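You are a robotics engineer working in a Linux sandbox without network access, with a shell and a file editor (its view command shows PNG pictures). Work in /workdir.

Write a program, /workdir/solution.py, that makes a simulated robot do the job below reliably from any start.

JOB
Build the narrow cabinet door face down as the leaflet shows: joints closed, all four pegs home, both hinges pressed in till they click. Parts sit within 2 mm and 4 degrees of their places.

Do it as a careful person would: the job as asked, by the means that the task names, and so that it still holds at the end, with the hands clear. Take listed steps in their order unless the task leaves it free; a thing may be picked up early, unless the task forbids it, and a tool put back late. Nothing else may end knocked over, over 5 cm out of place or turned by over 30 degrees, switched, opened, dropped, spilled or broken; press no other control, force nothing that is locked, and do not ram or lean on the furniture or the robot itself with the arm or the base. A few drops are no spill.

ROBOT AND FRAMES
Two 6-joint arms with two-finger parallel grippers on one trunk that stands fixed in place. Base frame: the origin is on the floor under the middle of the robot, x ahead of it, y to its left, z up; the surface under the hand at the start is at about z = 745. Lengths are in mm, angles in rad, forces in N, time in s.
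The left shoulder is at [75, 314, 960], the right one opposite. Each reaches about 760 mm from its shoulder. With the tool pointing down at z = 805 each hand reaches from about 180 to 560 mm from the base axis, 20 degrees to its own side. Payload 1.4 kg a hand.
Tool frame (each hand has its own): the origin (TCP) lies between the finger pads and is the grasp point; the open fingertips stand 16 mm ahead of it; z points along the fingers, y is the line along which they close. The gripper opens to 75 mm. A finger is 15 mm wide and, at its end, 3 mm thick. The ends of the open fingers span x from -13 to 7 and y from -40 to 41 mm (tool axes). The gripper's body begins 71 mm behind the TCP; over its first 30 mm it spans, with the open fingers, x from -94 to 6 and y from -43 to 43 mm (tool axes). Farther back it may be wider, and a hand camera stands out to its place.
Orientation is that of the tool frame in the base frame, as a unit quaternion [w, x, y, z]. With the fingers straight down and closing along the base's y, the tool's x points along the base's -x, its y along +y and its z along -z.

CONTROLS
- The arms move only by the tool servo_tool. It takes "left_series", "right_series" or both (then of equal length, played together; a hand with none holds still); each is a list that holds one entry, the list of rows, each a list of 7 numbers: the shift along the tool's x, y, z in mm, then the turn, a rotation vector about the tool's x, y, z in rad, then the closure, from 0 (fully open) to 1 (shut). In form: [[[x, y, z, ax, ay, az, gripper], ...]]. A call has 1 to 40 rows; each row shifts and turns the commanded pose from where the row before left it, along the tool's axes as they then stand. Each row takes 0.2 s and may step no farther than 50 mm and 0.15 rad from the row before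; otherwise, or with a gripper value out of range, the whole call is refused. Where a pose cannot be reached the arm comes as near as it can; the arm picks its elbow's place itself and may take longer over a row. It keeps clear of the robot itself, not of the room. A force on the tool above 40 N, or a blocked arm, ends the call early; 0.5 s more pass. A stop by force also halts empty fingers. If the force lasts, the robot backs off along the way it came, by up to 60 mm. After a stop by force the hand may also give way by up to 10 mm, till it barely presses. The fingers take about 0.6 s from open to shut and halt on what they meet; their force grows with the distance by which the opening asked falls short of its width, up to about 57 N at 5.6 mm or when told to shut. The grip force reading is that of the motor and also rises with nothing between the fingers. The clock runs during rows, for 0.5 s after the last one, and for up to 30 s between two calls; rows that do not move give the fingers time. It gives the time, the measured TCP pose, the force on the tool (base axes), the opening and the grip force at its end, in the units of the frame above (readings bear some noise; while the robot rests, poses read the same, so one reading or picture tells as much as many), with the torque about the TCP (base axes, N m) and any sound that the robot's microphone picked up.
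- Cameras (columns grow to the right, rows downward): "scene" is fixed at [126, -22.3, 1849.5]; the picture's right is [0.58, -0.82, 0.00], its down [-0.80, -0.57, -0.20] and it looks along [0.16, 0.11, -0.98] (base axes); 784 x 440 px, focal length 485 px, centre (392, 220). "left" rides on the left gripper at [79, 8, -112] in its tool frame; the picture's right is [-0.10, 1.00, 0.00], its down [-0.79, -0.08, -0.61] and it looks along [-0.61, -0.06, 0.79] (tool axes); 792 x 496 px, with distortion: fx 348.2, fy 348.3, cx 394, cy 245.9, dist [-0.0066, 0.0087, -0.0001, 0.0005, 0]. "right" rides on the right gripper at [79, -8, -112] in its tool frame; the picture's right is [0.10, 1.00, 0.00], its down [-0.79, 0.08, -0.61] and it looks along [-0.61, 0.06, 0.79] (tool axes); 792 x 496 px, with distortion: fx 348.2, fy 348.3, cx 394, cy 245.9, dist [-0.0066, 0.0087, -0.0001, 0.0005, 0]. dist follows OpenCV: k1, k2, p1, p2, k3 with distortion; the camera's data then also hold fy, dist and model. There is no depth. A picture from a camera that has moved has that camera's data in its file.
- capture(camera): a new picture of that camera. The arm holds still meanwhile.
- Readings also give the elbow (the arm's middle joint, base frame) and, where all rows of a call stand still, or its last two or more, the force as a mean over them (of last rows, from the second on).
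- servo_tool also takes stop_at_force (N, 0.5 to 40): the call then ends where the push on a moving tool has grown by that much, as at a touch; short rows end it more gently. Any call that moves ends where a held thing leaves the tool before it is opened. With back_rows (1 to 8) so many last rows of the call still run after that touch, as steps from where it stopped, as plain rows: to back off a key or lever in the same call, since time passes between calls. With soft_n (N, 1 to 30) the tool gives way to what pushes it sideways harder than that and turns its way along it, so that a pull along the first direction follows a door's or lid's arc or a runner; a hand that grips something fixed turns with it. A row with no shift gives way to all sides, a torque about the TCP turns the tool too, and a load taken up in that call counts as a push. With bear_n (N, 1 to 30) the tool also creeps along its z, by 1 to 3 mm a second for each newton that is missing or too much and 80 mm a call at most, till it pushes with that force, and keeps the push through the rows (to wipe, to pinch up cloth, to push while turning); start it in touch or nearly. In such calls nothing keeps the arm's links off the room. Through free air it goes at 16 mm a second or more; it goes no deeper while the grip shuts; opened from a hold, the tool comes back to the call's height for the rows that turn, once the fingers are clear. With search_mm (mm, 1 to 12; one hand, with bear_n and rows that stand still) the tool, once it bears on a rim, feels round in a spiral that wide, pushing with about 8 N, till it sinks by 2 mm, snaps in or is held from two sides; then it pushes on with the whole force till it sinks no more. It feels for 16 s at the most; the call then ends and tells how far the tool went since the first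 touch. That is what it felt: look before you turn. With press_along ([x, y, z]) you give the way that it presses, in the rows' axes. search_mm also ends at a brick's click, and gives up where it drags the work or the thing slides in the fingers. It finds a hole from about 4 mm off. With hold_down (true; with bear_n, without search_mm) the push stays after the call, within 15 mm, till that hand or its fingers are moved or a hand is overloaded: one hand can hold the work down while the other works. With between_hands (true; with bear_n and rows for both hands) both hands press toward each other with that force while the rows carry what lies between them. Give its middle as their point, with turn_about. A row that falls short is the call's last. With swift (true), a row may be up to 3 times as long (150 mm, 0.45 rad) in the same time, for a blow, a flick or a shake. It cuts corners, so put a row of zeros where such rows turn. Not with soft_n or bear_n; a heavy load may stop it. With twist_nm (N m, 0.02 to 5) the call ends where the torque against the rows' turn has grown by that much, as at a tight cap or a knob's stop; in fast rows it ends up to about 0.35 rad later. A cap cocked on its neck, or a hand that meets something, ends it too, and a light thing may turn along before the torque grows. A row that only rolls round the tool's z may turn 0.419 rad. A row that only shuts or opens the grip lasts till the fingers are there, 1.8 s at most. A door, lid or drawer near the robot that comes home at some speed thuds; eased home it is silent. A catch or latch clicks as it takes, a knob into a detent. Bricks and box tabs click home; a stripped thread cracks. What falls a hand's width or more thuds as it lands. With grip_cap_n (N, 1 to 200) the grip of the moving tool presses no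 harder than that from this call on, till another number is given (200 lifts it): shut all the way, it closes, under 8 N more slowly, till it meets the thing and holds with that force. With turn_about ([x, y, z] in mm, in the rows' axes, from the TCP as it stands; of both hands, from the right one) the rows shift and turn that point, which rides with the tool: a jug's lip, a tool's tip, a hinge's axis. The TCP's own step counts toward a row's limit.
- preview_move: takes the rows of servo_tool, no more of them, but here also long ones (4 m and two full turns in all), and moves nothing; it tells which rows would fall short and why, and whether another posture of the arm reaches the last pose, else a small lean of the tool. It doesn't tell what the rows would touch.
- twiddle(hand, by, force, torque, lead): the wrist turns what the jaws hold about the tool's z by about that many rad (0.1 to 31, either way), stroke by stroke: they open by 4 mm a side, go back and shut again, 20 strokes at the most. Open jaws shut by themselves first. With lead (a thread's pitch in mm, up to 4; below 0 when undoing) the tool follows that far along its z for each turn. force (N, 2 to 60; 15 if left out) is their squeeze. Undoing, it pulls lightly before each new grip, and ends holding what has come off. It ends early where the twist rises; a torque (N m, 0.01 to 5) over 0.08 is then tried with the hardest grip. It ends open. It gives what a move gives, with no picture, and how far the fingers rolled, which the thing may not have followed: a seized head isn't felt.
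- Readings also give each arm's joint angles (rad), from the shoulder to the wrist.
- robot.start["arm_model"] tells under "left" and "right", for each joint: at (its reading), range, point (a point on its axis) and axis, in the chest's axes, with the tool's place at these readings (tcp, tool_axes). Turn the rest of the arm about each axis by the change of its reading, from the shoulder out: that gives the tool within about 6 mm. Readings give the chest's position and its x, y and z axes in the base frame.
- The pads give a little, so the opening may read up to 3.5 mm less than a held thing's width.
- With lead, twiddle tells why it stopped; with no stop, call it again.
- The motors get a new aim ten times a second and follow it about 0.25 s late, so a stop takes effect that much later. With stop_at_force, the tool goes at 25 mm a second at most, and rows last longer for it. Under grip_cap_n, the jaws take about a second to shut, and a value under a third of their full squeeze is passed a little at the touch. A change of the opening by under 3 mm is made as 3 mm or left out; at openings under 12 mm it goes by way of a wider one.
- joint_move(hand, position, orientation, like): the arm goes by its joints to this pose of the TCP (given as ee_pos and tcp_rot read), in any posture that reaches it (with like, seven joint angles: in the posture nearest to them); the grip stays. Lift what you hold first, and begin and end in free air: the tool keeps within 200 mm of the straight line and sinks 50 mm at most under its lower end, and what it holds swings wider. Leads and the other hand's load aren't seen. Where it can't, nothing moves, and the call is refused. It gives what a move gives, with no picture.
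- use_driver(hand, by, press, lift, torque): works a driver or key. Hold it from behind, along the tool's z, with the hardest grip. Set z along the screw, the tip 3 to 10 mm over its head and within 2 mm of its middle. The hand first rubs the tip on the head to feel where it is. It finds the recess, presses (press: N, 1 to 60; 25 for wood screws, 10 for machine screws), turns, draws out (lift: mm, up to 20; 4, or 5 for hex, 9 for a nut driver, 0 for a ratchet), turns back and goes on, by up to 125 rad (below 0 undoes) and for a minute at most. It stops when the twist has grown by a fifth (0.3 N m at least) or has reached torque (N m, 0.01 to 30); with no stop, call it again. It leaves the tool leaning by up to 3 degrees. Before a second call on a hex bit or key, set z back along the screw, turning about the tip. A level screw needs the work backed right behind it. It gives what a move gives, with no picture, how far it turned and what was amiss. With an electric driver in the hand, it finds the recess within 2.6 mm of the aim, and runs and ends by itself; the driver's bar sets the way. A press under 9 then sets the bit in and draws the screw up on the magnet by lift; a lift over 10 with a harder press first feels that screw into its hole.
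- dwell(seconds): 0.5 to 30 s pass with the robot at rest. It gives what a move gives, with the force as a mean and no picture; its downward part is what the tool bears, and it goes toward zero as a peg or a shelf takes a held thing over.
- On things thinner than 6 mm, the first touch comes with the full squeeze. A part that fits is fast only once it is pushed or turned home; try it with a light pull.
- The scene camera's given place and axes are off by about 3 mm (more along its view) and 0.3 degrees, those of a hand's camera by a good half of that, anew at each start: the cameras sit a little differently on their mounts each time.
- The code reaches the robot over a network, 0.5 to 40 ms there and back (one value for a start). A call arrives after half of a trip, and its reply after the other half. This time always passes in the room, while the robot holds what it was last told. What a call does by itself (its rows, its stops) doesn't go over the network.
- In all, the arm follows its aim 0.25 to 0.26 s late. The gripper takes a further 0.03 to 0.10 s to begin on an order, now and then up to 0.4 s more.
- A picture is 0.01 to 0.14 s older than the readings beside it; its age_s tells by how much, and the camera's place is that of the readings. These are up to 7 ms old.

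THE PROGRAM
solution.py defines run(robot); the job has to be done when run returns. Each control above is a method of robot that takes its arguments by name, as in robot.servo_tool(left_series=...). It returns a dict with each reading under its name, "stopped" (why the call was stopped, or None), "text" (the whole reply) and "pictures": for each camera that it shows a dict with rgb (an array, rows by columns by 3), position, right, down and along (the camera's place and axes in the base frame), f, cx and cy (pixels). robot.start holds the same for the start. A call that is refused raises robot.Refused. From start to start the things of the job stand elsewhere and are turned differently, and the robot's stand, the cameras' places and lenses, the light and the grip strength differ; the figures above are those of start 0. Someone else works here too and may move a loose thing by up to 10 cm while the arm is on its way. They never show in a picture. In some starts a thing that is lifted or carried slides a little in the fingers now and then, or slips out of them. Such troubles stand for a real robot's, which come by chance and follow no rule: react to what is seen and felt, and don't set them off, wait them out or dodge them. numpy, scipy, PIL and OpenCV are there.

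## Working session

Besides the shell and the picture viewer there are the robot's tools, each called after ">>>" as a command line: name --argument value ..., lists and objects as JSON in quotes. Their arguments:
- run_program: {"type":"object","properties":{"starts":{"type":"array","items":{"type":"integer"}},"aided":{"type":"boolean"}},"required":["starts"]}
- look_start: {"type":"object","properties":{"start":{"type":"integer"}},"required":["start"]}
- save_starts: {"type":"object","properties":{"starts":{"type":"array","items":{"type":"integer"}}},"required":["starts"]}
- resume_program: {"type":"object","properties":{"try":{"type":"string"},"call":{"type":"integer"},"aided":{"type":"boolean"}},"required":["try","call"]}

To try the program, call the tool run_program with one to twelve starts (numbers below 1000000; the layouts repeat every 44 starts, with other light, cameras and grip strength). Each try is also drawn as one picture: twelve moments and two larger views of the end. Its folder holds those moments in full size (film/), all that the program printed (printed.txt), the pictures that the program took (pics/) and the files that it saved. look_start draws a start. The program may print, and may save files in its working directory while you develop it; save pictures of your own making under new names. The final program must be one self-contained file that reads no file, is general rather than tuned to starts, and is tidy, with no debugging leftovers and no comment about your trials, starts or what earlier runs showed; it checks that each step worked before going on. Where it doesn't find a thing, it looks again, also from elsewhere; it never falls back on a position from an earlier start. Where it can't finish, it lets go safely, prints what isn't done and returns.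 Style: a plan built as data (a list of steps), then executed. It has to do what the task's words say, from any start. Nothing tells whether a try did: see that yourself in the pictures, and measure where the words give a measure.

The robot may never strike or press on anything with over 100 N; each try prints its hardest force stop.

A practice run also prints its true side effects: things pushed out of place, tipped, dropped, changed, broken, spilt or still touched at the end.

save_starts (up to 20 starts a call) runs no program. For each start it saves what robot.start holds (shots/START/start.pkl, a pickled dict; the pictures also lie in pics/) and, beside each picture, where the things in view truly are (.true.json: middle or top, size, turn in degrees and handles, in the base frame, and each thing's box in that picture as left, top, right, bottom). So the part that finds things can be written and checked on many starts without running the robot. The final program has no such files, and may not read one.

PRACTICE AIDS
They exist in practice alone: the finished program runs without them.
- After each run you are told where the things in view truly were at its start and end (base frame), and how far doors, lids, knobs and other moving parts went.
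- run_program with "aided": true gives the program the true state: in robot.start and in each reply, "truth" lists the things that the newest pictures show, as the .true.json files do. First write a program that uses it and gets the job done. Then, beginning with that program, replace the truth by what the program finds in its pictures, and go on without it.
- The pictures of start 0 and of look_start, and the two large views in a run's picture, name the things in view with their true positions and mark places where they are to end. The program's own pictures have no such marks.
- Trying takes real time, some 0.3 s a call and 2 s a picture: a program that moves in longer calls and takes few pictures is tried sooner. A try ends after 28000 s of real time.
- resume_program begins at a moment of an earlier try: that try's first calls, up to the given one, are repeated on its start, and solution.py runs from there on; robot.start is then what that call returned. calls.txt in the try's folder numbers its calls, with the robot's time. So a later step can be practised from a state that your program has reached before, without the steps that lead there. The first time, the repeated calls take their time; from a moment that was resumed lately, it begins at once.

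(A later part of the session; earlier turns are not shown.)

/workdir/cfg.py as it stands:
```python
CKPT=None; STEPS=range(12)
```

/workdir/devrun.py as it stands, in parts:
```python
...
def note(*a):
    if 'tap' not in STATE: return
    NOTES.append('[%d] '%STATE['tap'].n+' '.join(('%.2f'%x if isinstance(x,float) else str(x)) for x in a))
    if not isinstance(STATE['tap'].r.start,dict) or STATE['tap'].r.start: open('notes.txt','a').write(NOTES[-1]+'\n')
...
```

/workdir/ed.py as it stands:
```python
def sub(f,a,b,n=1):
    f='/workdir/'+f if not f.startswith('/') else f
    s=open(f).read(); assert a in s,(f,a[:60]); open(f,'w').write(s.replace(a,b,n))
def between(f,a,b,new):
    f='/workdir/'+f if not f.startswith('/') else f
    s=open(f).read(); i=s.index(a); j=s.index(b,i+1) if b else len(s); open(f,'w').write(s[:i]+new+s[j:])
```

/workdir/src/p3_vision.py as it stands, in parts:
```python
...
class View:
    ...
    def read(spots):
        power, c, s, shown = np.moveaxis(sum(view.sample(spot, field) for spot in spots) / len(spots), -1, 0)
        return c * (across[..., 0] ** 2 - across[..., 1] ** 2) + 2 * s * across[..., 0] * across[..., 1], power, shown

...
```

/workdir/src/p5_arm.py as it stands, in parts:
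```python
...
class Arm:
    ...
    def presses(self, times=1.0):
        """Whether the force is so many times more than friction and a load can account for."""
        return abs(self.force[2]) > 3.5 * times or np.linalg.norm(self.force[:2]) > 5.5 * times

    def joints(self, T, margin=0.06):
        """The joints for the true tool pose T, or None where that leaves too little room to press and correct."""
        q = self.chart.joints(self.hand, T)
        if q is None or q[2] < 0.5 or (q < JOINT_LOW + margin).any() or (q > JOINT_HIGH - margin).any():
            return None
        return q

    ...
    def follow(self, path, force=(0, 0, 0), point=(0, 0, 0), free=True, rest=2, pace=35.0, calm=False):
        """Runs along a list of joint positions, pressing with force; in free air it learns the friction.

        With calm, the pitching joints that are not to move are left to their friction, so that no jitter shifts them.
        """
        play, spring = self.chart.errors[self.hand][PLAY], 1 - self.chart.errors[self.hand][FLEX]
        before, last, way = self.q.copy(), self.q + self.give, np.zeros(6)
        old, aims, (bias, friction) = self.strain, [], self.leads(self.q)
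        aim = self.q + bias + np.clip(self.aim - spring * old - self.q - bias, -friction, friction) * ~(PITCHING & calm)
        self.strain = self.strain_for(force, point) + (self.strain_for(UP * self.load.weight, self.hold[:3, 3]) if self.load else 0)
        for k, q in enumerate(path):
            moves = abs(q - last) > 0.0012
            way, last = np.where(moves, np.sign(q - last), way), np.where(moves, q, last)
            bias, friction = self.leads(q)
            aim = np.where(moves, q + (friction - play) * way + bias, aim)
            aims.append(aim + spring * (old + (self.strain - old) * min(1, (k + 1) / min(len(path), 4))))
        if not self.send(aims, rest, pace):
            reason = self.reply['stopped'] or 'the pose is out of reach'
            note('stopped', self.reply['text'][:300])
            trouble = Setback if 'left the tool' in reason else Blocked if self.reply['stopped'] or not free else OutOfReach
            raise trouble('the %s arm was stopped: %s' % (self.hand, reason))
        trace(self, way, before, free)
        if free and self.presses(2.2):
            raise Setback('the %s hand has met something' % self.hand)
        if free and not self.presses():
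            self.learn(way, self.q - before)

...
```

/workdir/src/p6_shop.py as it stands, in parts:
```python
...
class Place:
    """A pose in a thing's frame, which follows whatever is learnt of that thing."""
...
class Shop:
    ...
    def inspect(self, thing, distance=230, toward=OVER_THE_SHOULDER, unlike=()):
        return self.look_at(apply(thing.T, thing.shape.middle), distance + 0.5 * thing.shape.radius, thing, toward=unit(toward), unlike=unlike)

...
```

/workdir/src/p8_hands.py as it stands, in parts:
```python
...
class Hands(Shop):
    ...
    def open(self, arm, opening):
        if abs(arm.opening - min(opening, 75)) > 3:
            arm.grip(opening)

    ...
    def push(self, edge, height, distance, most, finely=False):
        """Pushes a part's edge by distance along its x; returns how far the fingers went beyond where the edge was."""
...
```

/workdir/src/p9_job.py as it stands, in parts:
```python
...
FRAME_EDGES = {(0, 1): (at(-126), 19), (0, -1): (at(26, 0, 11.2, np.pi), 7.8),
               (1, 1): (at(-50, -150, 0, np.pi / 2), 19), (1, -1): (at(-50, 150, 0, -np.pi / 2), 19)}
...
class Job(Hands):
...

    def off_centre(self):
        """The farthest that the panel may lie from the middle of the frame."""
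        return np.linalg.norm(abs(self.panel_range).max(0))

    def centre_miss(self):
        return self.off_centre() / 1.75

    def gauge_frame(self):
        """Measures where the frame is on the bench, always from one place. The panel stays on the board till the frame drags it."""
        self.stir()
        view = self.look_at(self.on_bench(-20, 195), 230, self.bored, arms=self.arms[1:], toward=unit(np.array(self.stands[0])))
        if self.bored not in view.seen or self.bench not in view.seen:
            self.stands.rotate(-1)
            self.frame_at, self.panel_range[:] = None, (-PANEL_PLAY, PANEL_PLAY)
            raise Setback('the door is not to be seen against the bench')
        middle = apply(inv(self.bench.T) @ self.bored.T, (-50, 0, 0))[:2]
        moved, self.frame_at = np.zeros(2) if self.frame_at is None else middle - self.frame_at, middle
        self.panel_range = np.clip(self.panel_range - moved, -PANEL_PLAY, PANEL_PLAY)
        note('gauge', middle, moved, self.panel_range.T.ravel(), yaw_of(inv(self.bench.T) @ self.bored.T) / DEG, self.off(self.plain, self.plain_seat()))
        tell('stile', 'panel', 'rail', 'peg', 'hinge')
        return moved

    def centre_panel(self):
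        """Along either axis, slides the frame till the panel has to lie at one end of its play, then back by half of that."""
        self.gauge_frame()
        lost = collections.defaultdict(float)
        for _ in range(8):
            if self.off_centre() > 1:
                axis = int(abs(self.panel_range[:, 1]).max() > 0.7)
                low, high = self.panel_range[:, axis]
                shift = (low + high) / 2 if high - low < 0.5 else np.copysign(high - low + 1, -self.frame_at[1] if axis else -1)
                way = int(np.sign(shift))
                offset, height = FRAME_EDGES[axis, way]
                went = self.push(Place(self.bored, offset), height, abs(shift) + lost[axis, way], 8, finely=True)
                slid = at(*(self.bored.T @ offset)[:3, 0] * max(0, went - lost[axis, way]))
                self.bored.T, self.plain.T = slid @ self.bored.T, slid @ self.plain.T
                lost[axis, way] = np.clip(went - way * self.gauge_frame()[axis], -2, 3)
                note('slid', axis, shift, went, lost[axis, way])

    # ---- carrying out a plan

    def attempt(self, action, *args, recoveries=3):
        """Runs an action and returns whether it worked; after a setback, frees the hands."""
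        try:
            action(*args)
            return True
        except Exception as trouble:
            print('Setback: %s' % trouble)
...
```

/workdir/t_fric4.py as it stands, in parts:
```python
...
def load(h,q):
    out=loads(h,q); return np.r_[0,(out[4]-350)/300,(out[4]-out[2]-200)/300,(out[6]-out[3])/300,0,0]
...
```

```bash
cd /workdir; grep -A14 '^\[145\] stopped' runs/050_start408/notes.txt | cut -c1-300; grep -A12 '^\[251\] stopped' runs/050_start408/notes.txt | cut -c1-300; sed -n '143,150p;249,257p;414,421p' runs/050_start408/calls.txt | cut -c1-260; python3 - <<'EOF'
import pickle,numpy as np
np.set_printoptions(precision=3,suppress=True,linewidth=200)
L=pickle.load(open('/workdir/runs/050_start408/log.pkl','rb'))
print(len(L), L[0].keys() if isinstance(L[0],dict) else type(L[0]))
EOF
cat devrun.py | head -80
```

```text
[145] stopped time: 279.0
left_ee_pos: [253.9, 334.7, 1000.6]
left_tcp_rot: [0.002, 0.0, 1.0, 0.002]
left_ft_force: [-0.3, -0.3, -0.2]
left_mean force: [0.19, -0.05, -0.23]
left_moment: [0.01, 0.0, -0.02]
left_opening: 75.0
left_finger_force: 0.1
left_joint angles: [-0.143, -0.122, 0.0, 1.857, 1.403, 1.574, -0.14
[145] SETBACK the right arm was stopped: stopped in row 7 (right hand): the arm was blocked; the commanded pose is now the measured one 
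[156] STEP right rail 1 75.16
[163] fetch rail right 3.18 True [-138.31  -56.32    0.03] 0.05 grip [ 4.69 -0.   20.15] [-0.34  0.   -0.94]
[177] took rail right True 51.20 [-0.17  0.08 -1.29 -0.17 -0.15 -0.1 ]
[198] shove 32.85 0.00 [32.8 -1.1 -0.5  2.2 -0.2  0.7] [0. 0. 0.] [ 0.42 -0.18  0.33]
[199] shove 30.15 0.00 [30.  -4.1 -0.8 -5.4  6.2 -3.1] [0. 0. 0.] [1.76 1.3  0.01]
[251] stopped time: 449.8
left_ee_pos: [256.0, 335.3, 1000.0]
left_tcp_rot: [0.002, -0.002, 1.0, 0.0]
left_ft_force: [0.4, -0.7, 0.3]
left_mean force: [0.37, -0.04, -0.16]
left_moment: [0.05, -0.02, 0.01]
left_opening: 75.0
left_finger_force: 0.0
left_joint angles: [-0.147, -0.115, 0.0, 1.854, 1.398, 1.571, -0.14
[251] SETBACK the right arm was stopped: stopped in row 5 (right hand): the arm was blocked; the commanded pose is now the measured one 
[253] stopped time: 454.0
left_ee_pos: [256.0, 335.3, 1000.0]
left_tcp_rot: [0.002, -0.002, 1.0, 0.0]
143 276.3 s servo_tool
144 276.3 s capture
145 279.0 s servo_tool
146 280.1 s servo_tool
147 281.2 s servo_tool
148 282.6 s servo_tool
149 282.7 s capture
150 284.3 s servo_tool
249 446.2 s servo_tool
250 447.8 s servo_tool
251 449.8 s servo_tool
252 450.9 s servo_tool
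253 454.0 s servo_tool
254 455.1 s servo_tool
255 456.3 s servo_tool
256 457.0 s joint_move
257 458.5 s servo_tool
414 701.1 s servo_tool
415 702.7 s servo_tool
416 704.7 s servo_tool
417 705.9 s servo_tool
418 708.7 s servo_tool
419 709.8 s servo_tool
420 711.0 s servo_tool
421 711.7 s joint_move
"""dev harness: logs calls and views, saves checkpoints"""
import sys,pickle,time,os,traceback,copyreg,io
sys.path.insert(0,'/workdir/src')
import numpy as np
np.set_printoptions(precision=2,suppress=True,linewidth=200)
import p9_job as M
from p9_job import *
from dev import truth_pose
class Tap:
    limit=1500
    def __init__(self,robot):
        self.r=robot; self.start=robot.start; self.Refused=robot.Refused; self.n=0; self.truth=robot.start.get('truth'); self.log=[]; self.pic=None; self.all={}; self.time=0
    def __getattr__(self,name):
        if name.startswith('__'): raise AttributeError(name)
        f=getattr(self.r,name)
        def call(**k):
            if self.n>=self.limit: raise SystemExit('call limit')
            r=f(**k); self.n+=1
            if name=='capture':
                self.truth=r.get('truth'); self.pic=r['pictures'][k['camera']]
            else:
                self.time=r.get('time',self.time); self.log.append((self.n,name,{a:b for a,b in r.items() if a not in('pictures','truth')}))
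            return r
        return call
SHARED={k:v for k,v in vars(M).items() if isinstance(v,Body)}
class P(pickle.Pickler):
    def persistent_id(s,o):
        if isinstance(o,Tap): return 'tap'
        if isinstance(o,Body):
            for k,v in SHARED.items():
                if v is o: return k
class U(pickle.Unpickler):
    def persistent_load(s,k): return s.tap if k=='tap' else SHARED[k]
STATE={}
def hook(J,tap):
    shots=STATE.setdefault('shots',[]); STATE['J']=J; STATE['tap']=tap
    pic,look=type(J).picture,type(J).look
    def picture(self,arm):
        v=pic(self,arm); p=dict(tap.pic); p['rgb']=cv2.imencode('.png',p['rgb'])[1]
        v.shot=dict(n=tap.n,pic=p,truth=tap.truth,arm=v.arm,q=v.q,effort=v.effort,opening=arm.opening,camera=v.camera,tool=v.tool,things=[],wanted=[]); shots.append(v.shot); return v
    def look_(self,arm,*w):
        before={t:t.T for t in self.things}
        v=look(self,arm,*w); self.chart.aim(v)
        v.shot.update(camera=v.camera,tool=v.tool,wanted=[self.things.index(t) for t in w],things=[(t.name,(v.tool@arm.hold if t is arm.load else t.T),v.seen[t].score if t in v.seen else None,t is arm.load) for t in self.things+[self.bench] if t.known]); return v
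    type(J).picture=picture; type(J).look=look_
def save(name):
    J,tap=STATE['J'],STATE['tap']; views=J.views; J.views=[]
    with open(name+'.ckpt','wb') as f: P(f).dump((J,tap.n))
    J.views=views; note('ckpt',name,'call',tap.n)
def begin(robot,ckpt=None):
    tap=Tap(robot)
    if ckpt:
        u=U(open(ckpt,'rb')); u.tap=tap; J,tap.n=u.load()
        fresh=door_parts()
        for a in J.arms:
            if not hasattr(a,'learnt'): a.unsure=LEAD_SPREAD.copy(); a.learnt=np.zeros((6,2))
        if not hasattr(J,'frame_at'): J.frame_at,J.panel_range=None,np.array([-PANEL_PLAY,PANEL_PLAY])
        for a,b in zip(J.things+[J.bench],fresh+[J.bench]):
            a.grips,a.rests,a.least,a.weight,a.falls=b.grips,list(b.rests),b.least,b.weight,getattr(b,'falls',[])
            for k in ('tumbled','sure','facing'): setattr(a,k,getattr(a,k,False))
        if not hasattr(J,'stands'): J.stands=collections.deque(AROUND)
    else: J=Job(tap)
    hook(J,tap); return J,tap
def end():
    tap=STATE['tap']
    pickle.dump(dict(shots=STATE['shots'],start=dict(tap.start),log=tap.log,trace=TRACE),open('log.pkl','wb'))
    open('notes.txt','w').write('\n'.join(NOTES)+'\n')
NOTES=[]
def note(*a):
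    if 'tap' not in STATE: return
    NOTES.append('[%d] '%STATE['tap'].n+' '.join(('%.2f'%x if isinstance(x,float) else str(x)) for x in a))
    if not isinstance(STATE['tap'].r.start,dict) or STATE['tap'].r.start: open('notes.txt','a').write(NOTES[-1]+'\n')
import builtins; builtins.note=note
TRACE=[]
def trace(arm,way,before,free):
    if 'tap' in STATE: TRACE.append(dict(n=STATE['tap'].n,hand=arm.hand,way=way,before=before,free=free,aim=arm.aim.copy(),strain=arm.strain.copy(),q=arm.q.copy(),bias=arm.leads(arm.q)[0],friction=arm.leads(arm.q)[1],in_step=arm.in_step,force=arm.force,load=arm.load.name if arm.load else None))
builtins.trace=trace
def truths():
    out={}
    for s in STATE['shots']:Traceback (most recent call last):
  File "<stdin>", line 4, in <module>
KeyError: 0
```

```bash
cd /workdir; python3 - <<'EOF'
import pickle,numpy as np,sys
sys.path.insert(0,'src')
np.set_printoptions(precision=3,suppress=True,linewidth=200)
L=pickle.load(open('/workdir/runs/050_start408/log.pkl','rb'))
T={t['n']:t for t in L['trace']}
for n,name,r in L['log']:
    if n in (142,143,145,146,147,148,249,250,251,252,253,254,255,414,415,416,417,418,419,420):
        print(n,name,r['right_ee_pos'],r['right_joint angles'],r['right_ft_force'],r.get('right_mean force'),r['right_opening'],r['right_elbow'],(r['stopped'] or '')[:50])
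        if n in T: print('     aim-q',T[n]['aim']-T[n]['q'],'fr',T[n]['friction'])
EOF
sed -n 1,60p src/p1_geometry.py
```

```text
142 servo_tool [307.4, 77.9, 789.3] [1.037, 0.707, 0.0, 1.648, 0.606, 1.433, -1.564] [0.0, -1.9, 0.6] [-0.37, -0.97, 0.82] 74.0 [157.3, -135.0, 1161.1] 
     aim-q [ 0.007  0.023 -0.    -0.018 -0.018  0.012] fr [0.006 0.026 0.017 0.016 0.015 0.013]
143 servo_tool [307.5, 78.4, 789.3] [1.037, 0.707, 0.0, 1.648, 0.604, 1.433, -1.564] [-0.1, -1.4, 2.0] [-0.14, -1.75, 2.06] 51.2 [157.3, -135.0, 1161.1] 
145 servo_tool [307.9, 78.1, 814.1] [1.035, 0.663, 0.0, 1.613, 0.686, 1.431, -1.566] [-0.4, -0.7, -0.9] [0.27, -0.38, -1.57] 51.2 [153.0, -143.1, 1167.9] stopped in row 7 (right hand): the arm was blocked
146 servo_tool [307.8, 78.1, 814.1] [1.037, 0.663, 0.0, 1.611, 0.686, 1.431, -1.566] [-0.7, -0.5, -0.5] [0.02, -0.5, -0.4] 51.2 [153.0, -143.1, 1167.9] 
     aim-q [-0.002 -0.001  0.001 -0.     0.    -0.   ] fr [0.006 0.026 0.015 0.014 0.015 0.013]
147 servo_tool [307.9, 78.2, 814.1] [1.037, 0.663, 0.0, 1.611, 0.686, 1.431, -1.566] [-0.4, -0.5, 0.4] [-0.21, -0.24, -0.46] 51.2 [153.0, -143.1, 1167.9] 
     aim-q [-0.002 -0.001  0.001 -0.     0.    -0.   ] fr [0.006 0.026 0.015 0.014 0.015 0.013]
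148 servo_tool [309.5, 80.8, 813.5] [1.04, 0.668, 0.0, 1.609, 0.674, 1.443, -1.562] [1.3, -1.0, -0.2] [0.22, 0.14, 0.58] 51.2 [153.1, -142.0, 1167.0] 
     aim-q [ 0.009  0.022  0.024 -0.021  0.01   0.011] fr [0.006 0.027 0.015 0.014 0.015 0.013]
249 servo_tool [373.6, 129.6, 800.2] [0.935, 0.866, 0.0, 1.351, 0.445, 1.412, -0.574] [2.1, 3.1, -2.4] [1.61, 2.92, -1.31] 58.0 [191.2, -122.0, 1131.1] 
     aim-q [-0.007 -0.044  0.019 -0.023 -0.021 -0.013] fr [0.006 0.031 0.016 0.014 0.014 0.013]
250 servo_tool [373.8, 130.7, 803.3] [0.935, 0.852, 0.0, 1.368, 0.426, 1.408, -0.574] [1.6, 1.4, 0.0] [1.52, 2.58, -0.57] 66.0 [189.9, -123.9, 1134.1] 
251 servo_tool [372.5, 131.3, 819.3] [0.935, 0.826, 0.0, 1.351, 0.468, 1.403, -0.572] [-0.4, -0.1, 0.2] [-0.15, -0.17, -0.84] 66.0 [187.0, -128.0, 1139.1] stopped in row 5 (right hand): the arm was blocked
252 servo_tool [372.5, 131.3, 819.2] [0.935, 0.826, 0.0, 1.351, 0.468, 1.403, -0.572] [-0.1, 0.2, 0.8] [-0.07, 0.19, -0.2] 66.0 [187.0, -128.0, 1139.1] 
     aim-q [0. 0. 0. 0. 0. 0.] fr [0.006 0.031 0.016 0.015 0.015 0.013]
253 servo_tool [373.0, 131.0, 886.6] [0.935, 0.744, 0.0, 1.218, 0.675, 1.403, -0.574] [-0.6, -0.3, -0.3] [0.1, 0.02, -0.99] 66.0 [178.1, -140.0, 1153.9] stopped in row 10 (right hand): the arm was blocke
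254 servo_tool [373.0, 131.0, 886.6] [0.935, 0.745, 0.0, 1.218, 0.675, 1.403, -0.574] [-0.1, 0.2, 0.4] [0.44, -0.08, -0.05] 66.0 [178.1, -140.0, 1153.9] 
     aim-q [ 0.    -0.001  0.     0.     0.     0.   ] fr [0.006 0.031 0.016 0.015 0.015 0.013]
255 servo_tool [373.0, 131.1, 886.6] [0.935, 0.744, 0.0, 1.218, 0.675, 1.403, -0.574] [0.3, -0.5, -0.3] [0.16, -0.32, -0.21] 66.0 [178.1, -140.0, 1153.9] 
     aim-q [0. 0. 0. 0. 0. 0.] fr [0.006 0.031 0.016 0.015 0.015 0.013]
414 servo_tool [302.8, 134.2, 793.4] [1.094, 0.88, 0.0, 1.314, 0.618, 1.555, -0.443] [2.6, 2.6, -1.0] [1.52, 3.05, -1.7] 51.6 [163.0, -102.0, 1128.0] 
     aim-q [ 0.012 -0.05   0.017 -0.021  0.008  0.018] fr [0.007 0.031 0.015 0.016 0.015 0.013]
415 servo_tool [304.5, 138.4, 800.1] [1.094, 0.866, 0.0, 1.318, 0.607, 1.555, -0.442] [1.6, 1.5, -0.7] [1.54, 2.69, -0.71] 58.6 [161.1, -104.1, 1131.0] 
416 servo_tool [305.4, 137.7, 824.1] [1.091, 0.831, 0.0, 1.281, 0.679, 1.552, -0.442] [1.2, 0.0, 0.4] [0.38, -0.05, -0.94] 58.6 [159.1, -109.0, 1138.1] stopped in row 5 (right hand): the arm was blocked
417 servo_tool [305.4, 137.7, 824.0] [1.091, 0.831, 0.0, 1.281, 0.677, 1.552, -0.442] [0.5, -0.5, -0.5] [0.21, -0.01, -0.22] 58.6 [159.1, -109.0, 1138.1] 
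     aim-q [0.    0.    0.    0.002 0.    0.   ] fr [0.006 0.03  0.016 0.014 0.015 0.013]
418 servo_tool [306.3, 137.3, 882.1] [1.089, 0.768, 0.0, 1.157, 0.855, 1.552, -0.443] [-0.5, -1.1, 0.0] [0.32, -0.03, -0.68] 58.6 [154.1, -120.2, 1150.0] stopped in row 9 (right hand): the arm was blocked
419 servo_tool [306.3, 137.3, 882.1] [1.089, 0.768, 0.0, 1.157, 0.855, 1.552, -0.443] [0.3, 0.3, 0.2] [-0.05, -0.15, -0.14] 58.6 [154.1, -120.2, 1150.0] 
     aim-q [0. 0. 0. 0. 0. 0.] fr [0.006 0.03  0.016 0.014 0.015 0.013]
420 servo_tool [306.3, 137.4, 882.1] [1.089, 0.768, 0.0, 1.157, 0.855, 1.552, -0.443] [1.1, -0.7, 0.6] [0.0, -0.28, -0.11] 58.6 [154.1, -120.2, 1150.0] 
     aim-q [0. 0. 0. 0. 0. 0.] fr [0.006 0.03  0.016 0.014 0.015 0.013]
"""Builds the narrow cabinet door: rails, panel, plain stile, pegs and hinges, in the leaflet's order.

Lengths are in mm, angles in rad and forces in N. The door frame has its origin under the middle of the
bored stile, x toward the fence, y to the left and z up.
"""
import collections
import contextlib
import itertools

import cv2
import numpy as np
from scipy.sparse.csgraph import dijkstra
from scipy.spatial import ConvexHull
from scipy.spatial.transform import Rotation


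class Setback(Exception):
    """An attempt did not work; the step may be tried again."""


class Blocked(Setback):
    """A move was stopped by what the hand has met."""


class OutOfReach(Setback):
    """The arm has no way to where it was to go."""


# ---------------------------------------------------------------- poses

DOWN = np.diag([-1.0, 1.0, -1.0])
UP = np.array([0.0, 0.0, 1.0])
DEG = np.pi / 180


def rx(a):
    c, s = np.cos(a), np.sin(a)
    return np.array([[1, 0, 0], [0, c, -s], [0, s, c]])


def ry(a):
    c, s = np.cos(a), np.sin(a)
    return np.array([[c, 0, s], [0, 1, 0], [-s, 0, c]])


def rz(a):
    c, s = np.cos(a), np.sin(a)
    return np.array([[c, -s, 0], [s, c, 0], [0, 0, 1]])


def rot(vector):
    return cv2.Rodrigues(np.array(vector, float))[0]


def rotvec(R):
    return Rotation.from_matrix(R[:3, :3]).as_rotvec()


def pose(R=None, p=(0, 0, 0)):
    T = np.eye(4)
```

```bash
cd /workdir; grep '^\[' runs/050_start402/notes.txt | grep TRUTH | tail -1; cat > t_rack.py <<'EOF'
import re,glob,sys,numpy as np
np.set_printoptions(precision=1,suppress=True,linewidth=200)
def parse(l):
    return [(m[1],np.array(eval(m[2]),float),float(m[3])) for m in re.finditer(r'(\w+) (\[[-\d, ]+\]) y(-?\d+)',l)]
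def fit(src,dst):
    a,b=np.array(src,float),np.array(dst,float); ca,cb=a.mean(0),b.mean(0); A,B=a-ca,b-cb
    th=np.arctan2((A[:,0]*B[:,1]-A[:,1]*B[:,0]).sum(),(A*B).sum()); R=np.array([[np.cos(th),-np.sin(th)],[np.sin(th),np.cos(th)]])
    return R,cb-R@ca,th
for f in sorted(glob.glob(sys.argv[1]+'/notes.txt')):
    print(f); lines=open(f).read().split('\n')
    for k,l in enumerate(lines):
        if '] gauge ' in l:
            T=parse(lines[k+1]); b=[t for t in T if t[0]=='boredsti']
            if not b: continue
            b=b[0][1][:2]; src,dst=[(0,0)],[b]
            for n,p,y in T:
                d=p[:2]-b
                if n=='walnupeg' and abs(d[0]+12)<12: src.append((-12,124*np.sign(d[1]))); dst.append(p[:2])
                if 'hinge' in n or 'conce' in n: src.append((3.2,62*np.sign(d[1]))); dst.append(p[:2])
            R,t,th=fit(src,dst); out=[]
            for n,p,y in T:
                q=R.T@(p[:2]-t)
                if n=='plainsti': out.append(('plain',q-(-100,0)))
                if n=='doorpan': out.append(('panel',q-(-50,0)))
                if n=='doorrai': out.append(('rail',q-(-50,124*np.sign(q[1]))))
            print('  ',l.split()[0],len(src),'%.1f'%np.degrees(th),*['%s %s'%o for o in out])
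EOF
python3 t_rack.py 'runs/050_*'
```

```text
[810] TRUTH boredsti [503, 146, 763] y-1 t0; plainsti [402, 149, 763] y180 t0; doorrai [454, 271, 763] y-1 t0; doorrai [452, 23, 763] y179 t0; doorpan [454, 148, 760] y-1 t0; walnupeg [414, 24, 775] y-40 t0; walnupeg [492, 270, 775] y0 t0; walnupeg [490, 22, 775] y-78 t0; walnupeg [416, 272, 775] y-1 t0; presshin [505, 84, 798] y0 t0; presshin [506, 208, 798] y0 t0;
runs/050_start10/notes.txt
   [792] 3 0.0 plain [ 0. -1.] rail [ 0. -1.] rail [ 0. -1.] panel [ 1. -2.]
   [817] 3 -0.2 plain [-0.7 -0.4] rail [-0.2 -1.2] rail [ 0.8 -1.2] panel [ 1.3 -3.2]
   [838] 3 0.0 plain [-1.  0.] rail [0. 0.] rail [0. 0.] panel [1. 0.]
   [864] 3 0.0 plain [0. 0.] rail [1. 0.] rail [0. 0.] panel [2. 0.]
   [900] 3 0.0 plain [0. 0.] rail [0. 0.] rail [0. 0.] panel [2. 0.]
   [942] 3 0.0 plain [0. 0.] rail [0. 0.] rail [0. 0.] panel [1. 0.]
runs/050_start17/notes.txt
   [758] 3 -2.1 plain [-0.3 -1.3] rail [-0.8 -0.5] rail [ 0.1 -0.6] panel [ 0.7 -2.5]
   [779] 3 -1.8 plain [-0.  0.] rail [-0.   0.7] rail [-0.1  0.6] panel [0.9 1.7]
   [802] 3 -2.1 plain [-0.4 -0.3] rail [-0.8 -0.5] rail [ 0.1 -0.6] panel [ 0.7 -1.5]
   [823] 3 -2.1 plain [-0.3 -1.3] rail [-0.8 -0.5] rail [ 0.1 -0.6] panel [ 0.7 -1.5]
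   [843] 3 -1.8 plain [-0.  0.] rail [-0.   0.7] rail [-0.1  0.6] panel [1.  0.7]
   [862] 3 -1.9 plain [-0.1  0.4] rail [-0.  0.] rail [-0.  -0.1] panel [1. 0.]
   [890] 3 -2.1 plain [-0.4 -0.3] rail [-0.8 -0.5] rail [ 0.1 -0.6] panel [ 0.7 -1.5]
   [912] 3 -1.9 plain [-0.  -0.6] rail [-0.  0.] rail [-0.  -0.1] panel [1. 0.]
   [941] 3 -1.9 plain [-0.  -0.6] rail [-0. -1.] rail [-0.  -0.1] panel [ 1. -1.]
runs/050_start25/notes.txt
   [635] 3 -0.2 plain [-0.7 -0.4] rail [-0.2  0.8] rail [-0.2  0.8] panel [1.3 0.8]
   [658] 3 -0.2 plain [-0.7  0.3] rail [-0.2  0.5] rail [-0.2  0.5] panel [ 1.3 -1.5]
   [674] 3 -0.2 plain [-0.7  0.3] rail [-0.2  0.5] rail [-0.2  0.5] panel [ 1.3 -1.5]
   [695] 3 -0.2 plain [-0.7 -0.7] rail [-0.2  0.5] rail [-0.2  0.5] panel [1.3 0.5]
   [730] 3 -0.2 plain [ 0.3 -0.4] rail [0.8 0.8] rail [-0.2  0.8] panel [1.3 0.8]
   [766] 3 -0.2 plain [ 0.3 -0.4] rail [-0.2  0.8] rail [-0.2  0.8] panel [1.3 0.8]
   [795] 3 -0.2 plain [-0.3 -0.4] rail [0.2 0.8] rail [0.2 0.8] panel [1.7 0.8]
   [821] 3 -0.2 plain [-0.3 -0.4] rail [0.2 0.8] rail [0.2 0.8] panel [1.7 0.8]
   [854] 3 -0.2 plain [ 0.3 -0.4] rail [0.8 0.8] rail [0.8 0.8] panel [2.3 0.8]
runs/050_start30/notes.txt
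   [575] 3 0.2 plain [-0.7 -1.6] rail [-0.2 -0.8] rail [-0.2 -0.8] panel [ 0.3 -0.8]
   [590] 3 0.2 plain [-0.7 -0.6] rail [-0.2  0.2] rail [-0.2  0.2] panel [1.3 2.2]
   [618] 3 0.2 plain [-0.7  0.4] rail [-0.2  0.2] rail [-0.2  0.2] panel [ 1.3 -0.8]
   [649] 3 -0.2 plain [0.3 0.6] rail [-0.2 -0.2] rail [-0.2 -0.2] panel [ 1.3 -0.2]
   [661] 3 -0.2 plain [0.3 0.6] rail [-0.2 -0.2] rail [-0.2 -0.2] panel [ 1.3 -0.2]
   [682] 3 -0.5 plain [-0.   0.3] rail [1.  0.7] rail [-0.   0.7] panel [ 0.  -0.3]
runs/050_start34/notes.txt
   [647] 2 0.9 plain [0.  0.5] rail [-0.   0.7] rail [-1.   0.7] panel [ 1.  -1.3]
   [662] 2 1.0 plain [-1.1  0.1] rail [0.  0.2] rail [-1.1  0.2] panel [1.  2.2]
   [683] 3 0.7 plain [-0.7  1.1] rail [-0.2  0.5] rail [-0.2  0.5] panel [ 1.3 -1.5]
   [706] 3 0.9 plain [-1.   0.5] rail [-0.   0.7] rail [-1.   0.7] panel [1.  0.7]
   [741] 3 0.7 plain [0.3 0.1] rail [0.8 0.5] rail [-0.2  0.5] panel [1.3 0.5]
   [773] 3 0.5 plain [0.  0.7] rail [-0.   0.3] rail [0.  0.3] panel [ 1.  -1.7]
   [794] 3 0.5 plain [-1.  -0.3] rail [-0.   0.3] rail [0.  0.3] panel [1.  0.3]
   [821] 3 0.5 plain [-1.  -0.3] rail [-0.   0.3] rail [0.  0.3] panel [1.  0.3]
runs/050_start37/notes.txt
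   [671] 3 1.2 plain [-0.7  1.2] rail [-0.2  0.2] rail [-0.2  0.2] panel [0.3 1.2]
   [688] 3 1.4 plain [-1.  -0.1] rail [ 0.  -0.3] rail [-0.   0.7] panel [0.  1.7]
   [712] 3 1.4 plain [-1.   0.9] rail [0.  0.7] rail [-0.   0.7] panel [0.  0.7]
   [754] 3 1.4 plain [-0.   0.2] rail [-0.  0.] rail [-0. -0.] panel [ 1. -0.]
   [784] 3 1.8 plain [-0. -0.] rail [ 0.9 -0.6] rail [-0.  -0.7] panel [ 2.  -0.7]
   [807] 3 1.8 plain [-0. -0.] rail [ 0.9 -0.6] rail [0.  0.3] panel [2.  0.3]
   [832] 2 1.8 plain [-0. -0.] rail [ 0.9 -0.6] rail [0.1 0.3] panel [2.  0.3]
   [850] 2 2.3 plain [-1.1  0.3] rail [0.  0.3] rail [-2.1  0.2] panel [1.  2.2]
   [874] 3 1.6 plain [-0.7 -0.4] rail [-1.2 -0.7] rail [-0.2 -0.9] panel [1.3 0.1]
runs/050_start402/notes.txt
   [641] 3 0.0 plain [0. 1.] rail [0. 1.] rail [0. 1.] panel [1. 0.]
   [663] 3 -0.2 plain [-0.7  0.6] rail [-0.2 -0.2] rail [-0.2 -0.2] panel [ 1.3 -1.2]
   [682] 3 -0.2 plain [-0.7 -0.4] rail [-0.2 -0.2] rail [-0.2 -0.2] panel [1.3 0.8]
   [719] 3 -0.5 plain [-0.   0.3] rail [-0.   0.7] rail [-0.   0.7] panel [1.  1.7]
   [752] 3 -0.5 plain [-0.   0.3] rail [-0.   0.7] rail [-0.   0.7] panel [2.  1.7]
   [783] 3 -0.5 plain [-0.   0.3] rail [-0.   0.7] rail [-0.   0.7] panel [1.  1.7]
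   [810] 3 -0.5 plain [-1.   2.3] rail [-0.   0.7] rail [-0.   0.7] panel [1.  1.7]
runs/050_start403/notes.txt
   [801] 3 0.0 plain [0. 0.] rail [0. 0.] rail [0. 0.] panel [ 1. -1.]
   [820] 3 -0.2 plain [-0.7 -0. ] rail [-0.1 -0.8] rail [-0.2 -0.8] panel [ 1.3 -2.8]
   [838] 3 -0.2 plain [-0.7 -0.4] rail [-0.2 -0.2] rail [-0.2 -0.2] panel [ 1.3 -2.2]
   [856] 3 0.0 plain [-1.  0.] rail [0. 1.] rail [-1.  1.] panel [1. 1.]
   [877] 3 -0.2 plain [-0.7  0.6] rail [-0.2 -0.2] rail [-0.2 -0.2] panel [ 1.3 -1.2]
   [916] 3 0.0 plain [0. 1.] rail [1. 0.] rail [0. 0.] panel [ 2. -1.]
   [935] 3 0.0 plain [ 0. -1.] rail [0. 0.] rail [0. 0.] panel [ 2. -1.]
   [949] 3 0.0 plain [ 0. -1.] rail [0. 0.] rail [0. 0.] panel [ 2. -1.]
   [977] 3 0.2 plain [ 0.3 -0.6] rail [-0.2  0.2] rail [-0.2  0.2] panel [ 0.3 -0.8]
runs/050_start407/notes.txt
   [638] 3 -0.7 plain [ 0.3 -0.1] rail [0.8 0.5] rail [-0.2  0.5] panel [-0.7  1.5]
   [659] 3 -0.7 plain [-0.7  0.9] rail [-0.2  0.5] rail [-0.2  0.5] panel [-0.7 -1.5]
   [678] 3 -0.7 plain [-0.7 -0.1] rail [-0.2  0.5] rail [-0.2  0.5] panel [-0.7  0.5]
   [703] 3 -0.7 plain [-0.7  0.9] rail [-0.2  0.5] rail [-0.2  0.5] panel [-0.7 -0.5]
   [714] 3 -0.7 plain [-0.7 -0.1] rail [-0.2  0.5] rail [-0.2  0.5] panel [-0.7 -0.5]
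   [738] 3 -0.7 plain [-0.7 -0.1] rail [-0.2  0.5] rail [-0.2  0.5] panel [-0.7  0.5]
   [768] 3 -0.9 plain [-0.  -0.2] rail [ 0.  -0.4] rail [-0.   0.7] panel [1.  0.7]
   [786] 3 -0.9 plain [-0.   0.5] rail [-0.   0.3] rail [-0.   0.3] panel [1.  0.3]
   [795] 3 -0.9 plain [-0.   0.5] rail [-0.   0.3] rail [-0.   0.3] panel [1.  0.3]
runs/050_start408/notes.txt
   [845] 3 0.0 plain [ 0. -1.] rail [ 0. -1.] rail [ 0. -1.] panel [-1. -1.]
   [859] 3 0.0 plain [-1. -1.] rail [0. 0.] rail [0. 0.] panel [-1.  2.]
   [882] 3 0.0 plain [-1.  1.] rail [0. 1.] rail [0. 1.] panel [-1.  2.]
   [904] 3 -0.0 plain [-1.   0.3] rail [-0.   0.3] rail [0.  0.3] panel [-1.  -0.7]
   [936] 3 0.2 plain [0.3 0.4] rail [-0.2  0.2] rail [-0.2  0.2] panel [ 1.3 -0.8]
   [947] 3 0.2 plain [0.3 0.4] rail [-0.2  0.2] rail [-0.2  0.2] panel [ 1.3 -0.8]
   [960] 3 0.2 plain [0.3 0.4] rail [-0.2  0.2] rail [-0.2  0.2] panel [ 1.3 -0.8]
   [974] 3 0.2 plain [0.3 0.4] rail [-0.2  0.2] rail [-0.2  0.2] panel [ 1.3 -0.8]
   [991] 3 0.0 plain [0. 0.] rail [1. 0.] rail [0. 0.] panel [ 0. -1.]
runs/050_start41/notes.txt
   [799] 3 0.0 plain [0.  0.3] rail [0.  0.3] rail [-0.   0.3] panel [ 1.  -1.7]
   [814] 3 0.0 plain [-1.  0.] rail [0. 0.] rail [0. 0.] panel [1. 2.]
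   [839] 3 0.0 plain [-1.  1.] rail [0. 0.] rail [0. 0.] panel [1. 1.]
   [872] 3 -0.2 plain [-0.7  0.6] rail [-0.2 -0.2] rail [-0.2 -0.2] panel [ 1.3 -1.2]
   [885] 3 -0.2 plain [-0.7 -0.4] rail [-0.2 -0.2] rail [-0.2 -0.2] panel [ 1.3 -1.2]
   [914] 3 0.0 plain [0. 0.] rail [0. 0.] rail [0. 0.] panel [ 2. -1.]
   [940] 3 0.0 plain [0. 0.] rail [0. 0.] rail [0. 0.] panel [ 2. -1.]
   [953] 3 -0.2 plain [ 0.3 -0.4] rail [-0.2 -0.2] rail [ 0.8 -0.2] panel [ 1.3 -1.2]
   [976] 3 -0.2 plain [ 0.3 -0.4] rail [-0.2 -0.2] rail [ 0.8 -0.2] panel [ 0.3 -1.2]
runs/050_start410/notes.txt
   [679] 3 0.5 plain [-0.  -0.3] rail [-0.   0.3] rail [0.  0.3] panel [-0.  -1.7]
   [699] 3 0.0 plain [0. 0.] rail [0. 0.] rail [1. 0.] panel [ 0. -2.]
   [725] 3 0.2 plain [-0.3 -0.6] rail [0.2 0.2] rail [0.2 0.2] panel [-0.3 -1.8]
   [734] 3 0.2 plain [-0.3  0.1] rail [0.2 0.8] rail [0.1 0.8] panel [-0.3 -1.2]
   [771] 3 0.0 plain [0. 0.] rail [0. 0.] rail [0. 0.] panel [ 2. -1.]
   [806] 3 0.0 plain [0. 1.] rail [0. 1.] rail [0. 1.] panel [2. 0.]
   [820] 3 0.0 plain [0.7 1. ] rail [0.7 1. ] rail [-0.3  1. ] panel [1.7 0. ]
```

```bash
cd /workdir; cp -r src old/src_050; python3 - <<'EOF'
from ed import sub,between
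import inspect
print(inspect.getsource(sub),inspect.getsource(between))
EOF
cat stub.py; cat build.py; grep ckpt runs/050_start402/notes.txt | tail -3; grep ckpt runs/050_start408/notes.txt | head -3
```

```text
def sub(f,a,b,n=1):
    f='/workdir/'+f if not f.startswith('/') else f
    s=open(f).read(); assert a in s,(f,a[:60]); open(f,'w').write(s.replace(a,b,n))
 def between(f,a,b,new):
    f='/workdir/'+f if not f.startswith('/') else f
    s=open(f).read(); i=s.index(a); j=s.index(b,i+1) if b else len(s); open(f,'w').write(s[:i]+new+s[j:])

import sys; sys.path.insert(0,'/workdir')
from devrun import *
import cfg
def run(robot):
    J,tap=begin(robot,cfg.CKPT)
    try:
        if cfg.CKPT: J.survey=None; del J.survey; type(J).survey=lambda s: None; J.tries.clear()
        if hasattr(cfg,'setup'): cfg.setup(J)
        left=J.execute([s for k,s in enumerate(PLAN) if k in cfg.STEPS])
        note('END',[s.name for s in left],'time',tap.time,'cpu',time.process_time())
    except BaseException: note(traceback.format_exc())
    finally: end()
import glob,re,sys
out=[]
for f in sorted(glob.glob('/workdir/src/p[1-9]_*.py')):
    s=open(f).read()
    s=re.sub(r'^from p\d_\w+ import \*\n','\n\n',s)
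    out.append(s.rstrip('\n')+'\n')
s=''.join(out)
s=re.sub(r'    def report\(self\):\n.*\n\n','',s)
s=re.sub(r'^ *(note|tell|trace|self\.report)\(.*\n','',s,flags=re.M)
s=re.sub(r'^ *if step not in self.passed: note.*\n','',s,flags=re.M)
assert not re.search(r'\b(note|tell|trace|checkpoint|report)\(',s.replace('np.trace(',''))
compile(s,'solution.py','exec')
open(sys.argv[1] if sys.argv[1:] else '/workdir/solution.py','w').write(s)
print(len(s.splitlines()),'lines')
[573] ckpt s9 call 573
[639] ckpt s10 call 639
[810] ckpt s11 call 810
[46] ckpt s0 call 46
[113] ckpt s1 call 113
[220] ckpt s2 call 220
```

```bash
cd /workdir; python3 - <<'EOF'
from ed import sub,between
between('src/p9_job.py','    def off_centre(self):','    def gauge_frame(self):','''    def centre_miss(self):
        return np.linalg.norm(abs(self.panel_range).max(0)) / 1.75

''')
between('src/p9_job.py','    def centre_panel(self):','    # ---- carrying out a plan','''    def slide_frame(self, axis, way, distance, lost):
        """Pushes the frame by distance and by what gets lost in the fingers and joints; returns how much did get lost."""
        offset, height = FRAME_EDGES[axis, way]
        went = self.push(Place(self.bored, offset), height, distance + lost, 8, finely=True)
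        slid = at(*(self.bored.T @ offset)[:3, 0] * max(0, went - lost))
        self.bored.T, self.plain.T = slid @ self.bored.T, slid @ self.plain.T
        return np.clip(went - way * self.gauge_frame()[axis], -2, 3)

    def centre_panel(self):
        """Along either axis, slides the frame till the panel has to lie at one end of its play, then back by half of that.

        The pushes along x come last, since they also close and square the joints.
        """
        self.gauge_frame()
        lost = collections.defaultdict(lambda: 0.8)
        for axis, k in itertools.product((1, 0), range(5)):
            low, high = self.panel_range[:, axis]
            if max(-low, high) > 0.65 or (axis, k) == (0, 0):
                unknown = high - low > 0.5 and k < 2 + axis
                shift = np.copysign(high - low + 1, -self.frame_at[1] if axis else -1) if unknown else (low + high) / 2
                way = 1 if shift > -0.3 else -1
                lost[axis, way] = self.slide_frame(axis, way, max(0, way * shift), lost[axis, way])
                note('slid', axis, shift, lost[axis, way])

''')
sub('src/p5_arm.py','''            note('stopped', self.reply['text'][:300])
''','''            note('stopped', reason, abs(self.q + self.give - last).max(), self.force)
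            if 'blocked' in reason and not self.presses() and abs(self.q + self.give - last).max() < 0.025:
                return
''')
sub('src/p5_arm.py','''        With calm, the pitching joints that are not to move are left to their friction, so that no jitter shifts them.
''','''        With calm, the pitching joints that are not to move are left to their friction, so that no jitter shifts them.
        An arm with much friction may count as blocked where it has arrived and presses on nothing; that is no setback.
''')
EOF
grep -n off_centre src/*.py; cat > cfg.py <<'EOF'
CKPT='/workdir/runs/050_start402/s10.ckpt'; STEPS=range(12)
EOF
cp stub.py solution.py; python3 -c "import devrun"
```

```text
(no output)
```

>>> resume_program --try "050_start402" --call 639 --aided true

```text
start 402: the program ran to its end; ended at 1384 s after 211 calls; force stops 0; side effects: none; picture: runs/051_start402/film.png
truly, at the start (base frame, mm): bored stile middle [501.0, 146.0, 763.0], turned -90.0 degrees; plain stile middle [396.0, 511.0, 763.0], turned 0.0 degrees; door rail middle [310.0, -89.0, 763.0], turned -90.0 degrees; door rail middle [293.0, -206.0, 763.0], turned 90.0 degrees; raised door panel middle [455.0, -139.0, 760.0], turned -90.0 degrees; walnut peg middle [451.0, 426.0, 772.0], turned -90.0 degrees; walnut peg middle [451.0, 381.0, 772.0], turned -90.0 degrees; walnut peg middle [501.0, 426.0, 772.0], turned -90.0 degrees; walnut peg middle [501.0, 381.0, 772.0], turned -90.0 degrees; press-in hinge middle [242.0, 264.0, 760.0], turned 91.0 degrees; press-in hinge middle [372.0, 430.0, 766.0], turned -90.0 degrees; door layout board middle [488.0, 146.0, 756.0], turned -90.0 degrees; cabinet door leaflet middle [651.0, 146.0,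 887.0], turned -90.0 degrees
truly, at the end (base frame, mm): bored stile middle [503.0, 145.0, 763.0], turned -91.0 degrees; plain stile middle [403.0, 146.0, 763.0], turned 89.0 degrees; door rail middle [455.0, 270.0, 763.0], turned -91.0 degrees; door rail middle [452.0, 22.0, 763.0], turned 89.0 degrees; raised door panel middle [454.0, 148.0, 760.0], turned -90.0 degrees; walnut peg middle [414.0, 22.0, 775.0], turned -126.0 degrees; walnut peg middle [493.0, 269.0, 775.0], turned -89.0 degrees; walnut peg middle [490.0, 21.0, 775.0], turned -170.0 degrees; walnut peg middle [417.0, 270.0, 775.0], turned -91.0 degrees; press-in hinge middle [505.0, 83.0, 798.0], turned -90.0 degrees; press-in hinge middle [507.0, 207.0, 798.0], turned -90.0 degrees; folded orange t-shirt middle [404.0, -431.0, 774.0], turned -89.0 degrees; folded orange t-shirt middle [413.0, -428.0, 754.0], turned -91.0 degrees; door layout board middle [488.0, 146.0, 756.0], turned -90.0 degrees
```

```bash
cd /workdir; cat cfg.py; grep '^\[' runs/051_start402/notes.txt | grep -v '\] inch' | grep -e '\] gauge ' -e slid -e pushed -e '\] push ' -e END -e SETBACK | cut -c1-200; python3 t_rack.py 'runs/051_*'
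```

```text
CKPT='/workdir/runs/050_start402/s10.ckpt'; STEPS=range(12)
[641] gauge [-44.39  -1.46] [0. 0.] [-1.5  1.5 -2.   2. ] -0.00 [-1.26  0.69  0.01 -0.    0.   -0.  ]
[641] push right 70 [ 0.57  0.   -0.82] [-14.89   0.    20.8 ]
[654] pushed 0.12 [-1.45  0.14  1.14 13.27  2.58 10.83]
[660] gauge [-44.52   4.11] [-0.13  5.58] [-1.37  1.5  -2.   -2.  ] -0.04 [-0.87  0.8   0.01  0.    0.    0.  ]
[660] slid 1 5.00 0.11
[660] push left 70 [ 0.5   0.   -0.87] [-14.82   0.    20.99]
[675] pushed -0.17 [-0.37  0.18 -0.88  1.1  -3.15 -5.17]
[679] gauge [-44.46   1.21] [ 0.06 -2.9 ] [-1.43  1.44  0.9   0.9 ] 0.23 [-1.67  0.63  0.03 -0.    0.   -0.  ]
[679] slid 1 -2.00 0.08
[679] push right 70 [ 0.57  0.   -0.82] [-14.89   0.    20.8 ]
[698] pushed -2.33 [-0.15 -2.33  0.02  5.26 -2.55  9.42]
[704] gauge [-44.5    3.28] [-0.04  2.07] [-1.39  1.48 -1.17 -1.17] -0.09 [-1.6   0.14  0.02 -0.    0.   -0.01]
[704] slid 1 0.90 1.26
[704] push left 70 [ 0.57  0.   -0.82] [-14.89   0.    20.8 ]
[720] pushed -0.33 [-0.23  0.34 -0.95 -1.56  1.56 -1.45]
[724] gauge [-44.49   1.74] [ 0.01 -1.55] [-1.4   1.47  0.37  0.37] 0.11 [-1.77  0.25  0.02 -0.    0.   -0.  ]
[724] slid 1 -1.17 0.04
[724] push left 0 [-0.42  0.   -0.91] [-1.26  0.   21.05]
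[752] pushed 0.19 [-0.19 -0.61 -1.81 -4.    8.46 -8.91]
[756] gauge [-47.52   1.3 ] [-3.03 -0.43] [1.5  1.5  0.81 0.81] -0.15 [-1.84  0.27  0.03 -0.    0.   -0.  ]
[756] slid 0 -3.87 1.45
[756] push left 70 [ 0.5   0.   -0.87] [-14.82   0.    20.99]
[780] pushed 0.27 [  0.26  -0.75   0.87   6.26 -13.09  -1.59]
[784] gauge [-44.98   0.98] [ 2.54 -0.33] [-1.04 -1.04  1.13  1.13] -0.19 [-0.76  0.05  0.03 -0.    0.   -0.  ]
[784] slid 0 1.50 -0.51
[784] push left 0 [-0.42  0.   -0.91] [-1.26  0.   21.05]
[809] pushed -0.11 [ 0.1  -0.65 -1.07 -6.04  9.03 -5.54]
[813] gauge [-47.1   -0.28] [-2.12 -1.25] [1.09 1.09 2.   2.  ] -0.57 [-0.65  0.14  0.03 -0.    0.   -0.  ]
[813] slid 0 -1.04 0.47
[813] push left 70 [ 0.57  0.   -0.82] [-14.89   0.    20.8 ]
[821] pushed 0.22 [ 0.22 -0.18  1.02 -1.67 -4.77  1.22]
[825] gauge [-47.15   0.23] [-0.05  0.51] [1.13 1.13 1.49 1.49] -0.55 [-0.16 -0.42  0.04 -0.    0.   -0.  ]
[825] slid 0 1.09 0.40
[825] push left 70 [ 0.57  0.   -0.82] [-14.89   0.    20.8 ]
[844] pushed 1.19 [  1.16  -1.34   2.01  -2.19 -16.31   2.55]
[848] gauge [-46.91   0.28] [0.24 0.05] [0.89 0.89 1.45 1.45] -0.55 [-0.09 -0.52  0.04 -0.    0.   -0.  ]
[848] slid 0 1.13 0.11
[850] END [] time 1383.80 cpu 8.73
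runs/051_start402/notes.txt
   [641] 3 0.0 plain [0. 1.] rail [0. 1.] rail [0. 1.] panel [1. 0.]
   [660] 3 -0.2 plain [-0.7  1.6] rail [-0.2  0.8] rail [-0.2  0.8] panel [ 1.3 -1.2]
   [679] 3 -0.2 plain [-0.7 -0.7] rail [-0.2  0.5] rail [-0.2  0.5] panel [1.3 1.5]
   [704] 3 -0.2 plain [-0.7  0.6] rail [-0.2 -0.2] rail [-0.2 -0.2] panel [ 1.3 -1.2]
   [724] 3 -0.2 plain [-0.7 -0.4] rail [-0.2 -0.2] rail [-0.2 -0.2] panel [1.3 0.8]
   [756] 3 -0.2 plain [ 0.3 -0.4] rail [-0.2 -0.2] rail [-0.2 -0.2] panel [1.3 0.8]
   [784] 3 -0.5 plain [ 0.  -0.7] rail [ 0.  -0.3] rail [ 1.  -0.3] panel [-1.   1.7]
   [813] 3 -0.7 plain [ 0.3 -0.1] rail [0.8 0.5] rail [0.8 0.5] panel [1.3 2.5]
   [825] 3 -0.7 plain [ 0.3 -0.1] rail [0.8 0.5] rail [0.8 0.5] panel [1.3 2.5]
   [848] 3 -0.7 plain [-0.3 -0.1] rail [0.2 0.5] rail [0.2 0.5] panel [0.6 2.5]
```

```bash
cd /workdir; python3 - <<'EOF'
from ed import sub,between
sub('src/p9_job.py','self.panel_range = np.clip(self.panel_range - moved','self.panel_range[:] = np.clip(self.panel_range - moved')
between('src/p9_job.py','    def slide_frame(self','    # ---- carrying out a plan','''    def slides(self):
        """Yields the axis and shift of each push: till the panel has to lie at one end of its play, then back by half of that.

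        The last push is toward the fence, which also closes and squares the joints.
        """
        xs, ys = self.panel_range.T
        for _ in range(2):
            if np.ptp(xs) > 0.5:
                yield 0, -np.ptp(xs) - 1
        while True:
            while abs(ys).max() > 0.65:
                yield 1, ys.mean() if np.ptp(ys) < 0.5 else np.copysign(np.ptp(ys) + 1, -self.frame_at[1])
            yield 0, max(xs.mean(), 0)
            if xs.mean() < 0.7 and abs(ys).max() < 1.1 - 0.3 * abs(xs).max():
                return

    def centre_panel(self):
        """Slides the frame over the panel, allowing in each push for what got lost in the fingers and joints the time before."""
        self.gauge_frame()
        lost = collections.defaultdict(lambda: 0.8)
        for axis, shift in itertools.islice(self.slides(), 14):
            way = 1 if shift >= 0 else -1
            offset, height = FRAME_EDGES[axis, way]
            went = self.push(Place(self.bored, offset), height, abs(shift) + lost[axis, way], 8, finely=True)
            slid = at(*(self.bored.T @ offset)[:3, 0] * max(0, went - lost[axis, way]))
            self.bored.T, self.plain.T = slid @ self.bored.T, slid @ self.plain.T
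            lost[axis, way] = np.clip(went - way * self.gauge_frame()[axis], -2, 3)
            note('slid', axis, shift, went, lost[axis, way])

''')
EOF
python3 -c "import devrun"; sed -n '/# ---- centring/,/# ---- carrying/p' src/p9_job.py | head -30
```

```text
    # ---- centring the panel, which the closed frame hides

    def centre_miss(self):
        return np.linalg.norm(abs(self.panel_range).max(0)) / 1.75

    def gauge_frame(self):
        """Measures where the frame is on the bench, always from one place. The panel stays on the board till the frame drags it."""
        self.stir()
        view = self.look_at(self.on_bench(-20, 195), 230, self.bored, arms=self.arms[1:], toward=unit(np.array(self.stands[0])))
        if self.bored not in view.seen or self.bench not in view.seen:
            self.stands.rotate(-1)
            self.frame_at, self.panel_range[:] = None, (-PANEL_PLAY, PANEL_PLAY)
            raise Setback('the door is not to be seen against the bench')
        middle = apply(inv(self.bench.T) @ self.bored.T, (-50, 0, 0))[:2]
        moved, self.frame_at = np.zeros(2) if self.frame_at is None else middle - self.frame_at, middle
        self.panel_range[:] = np.clip(self.panel_range - moved, -PANEL_PLAY, PANEL_PLAY)
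        note('gauge', middle, moved, self.panel_range.T.ravel(), yaw_of(inv(self.bench.T) @ self.bored.T) / DEG, self.off(self.plain, self.plain_seat()))
        tell('stile', 'panel', 'rail', 'peg', 'hinge')
        return moved

    def slides(self):
        """Yields the axis and shift of each push: till the panel has to lie at one end of its play, then back by half of that.

        The last push is toward the fence, which also closes and squares the joints.
        """
        xs, ys = self.panel_range.T
        for _ in range(2):
            if np.ptp(xs) > 0.5:
                yield 0, -np.ptp(xs) - 1
        while True:
```

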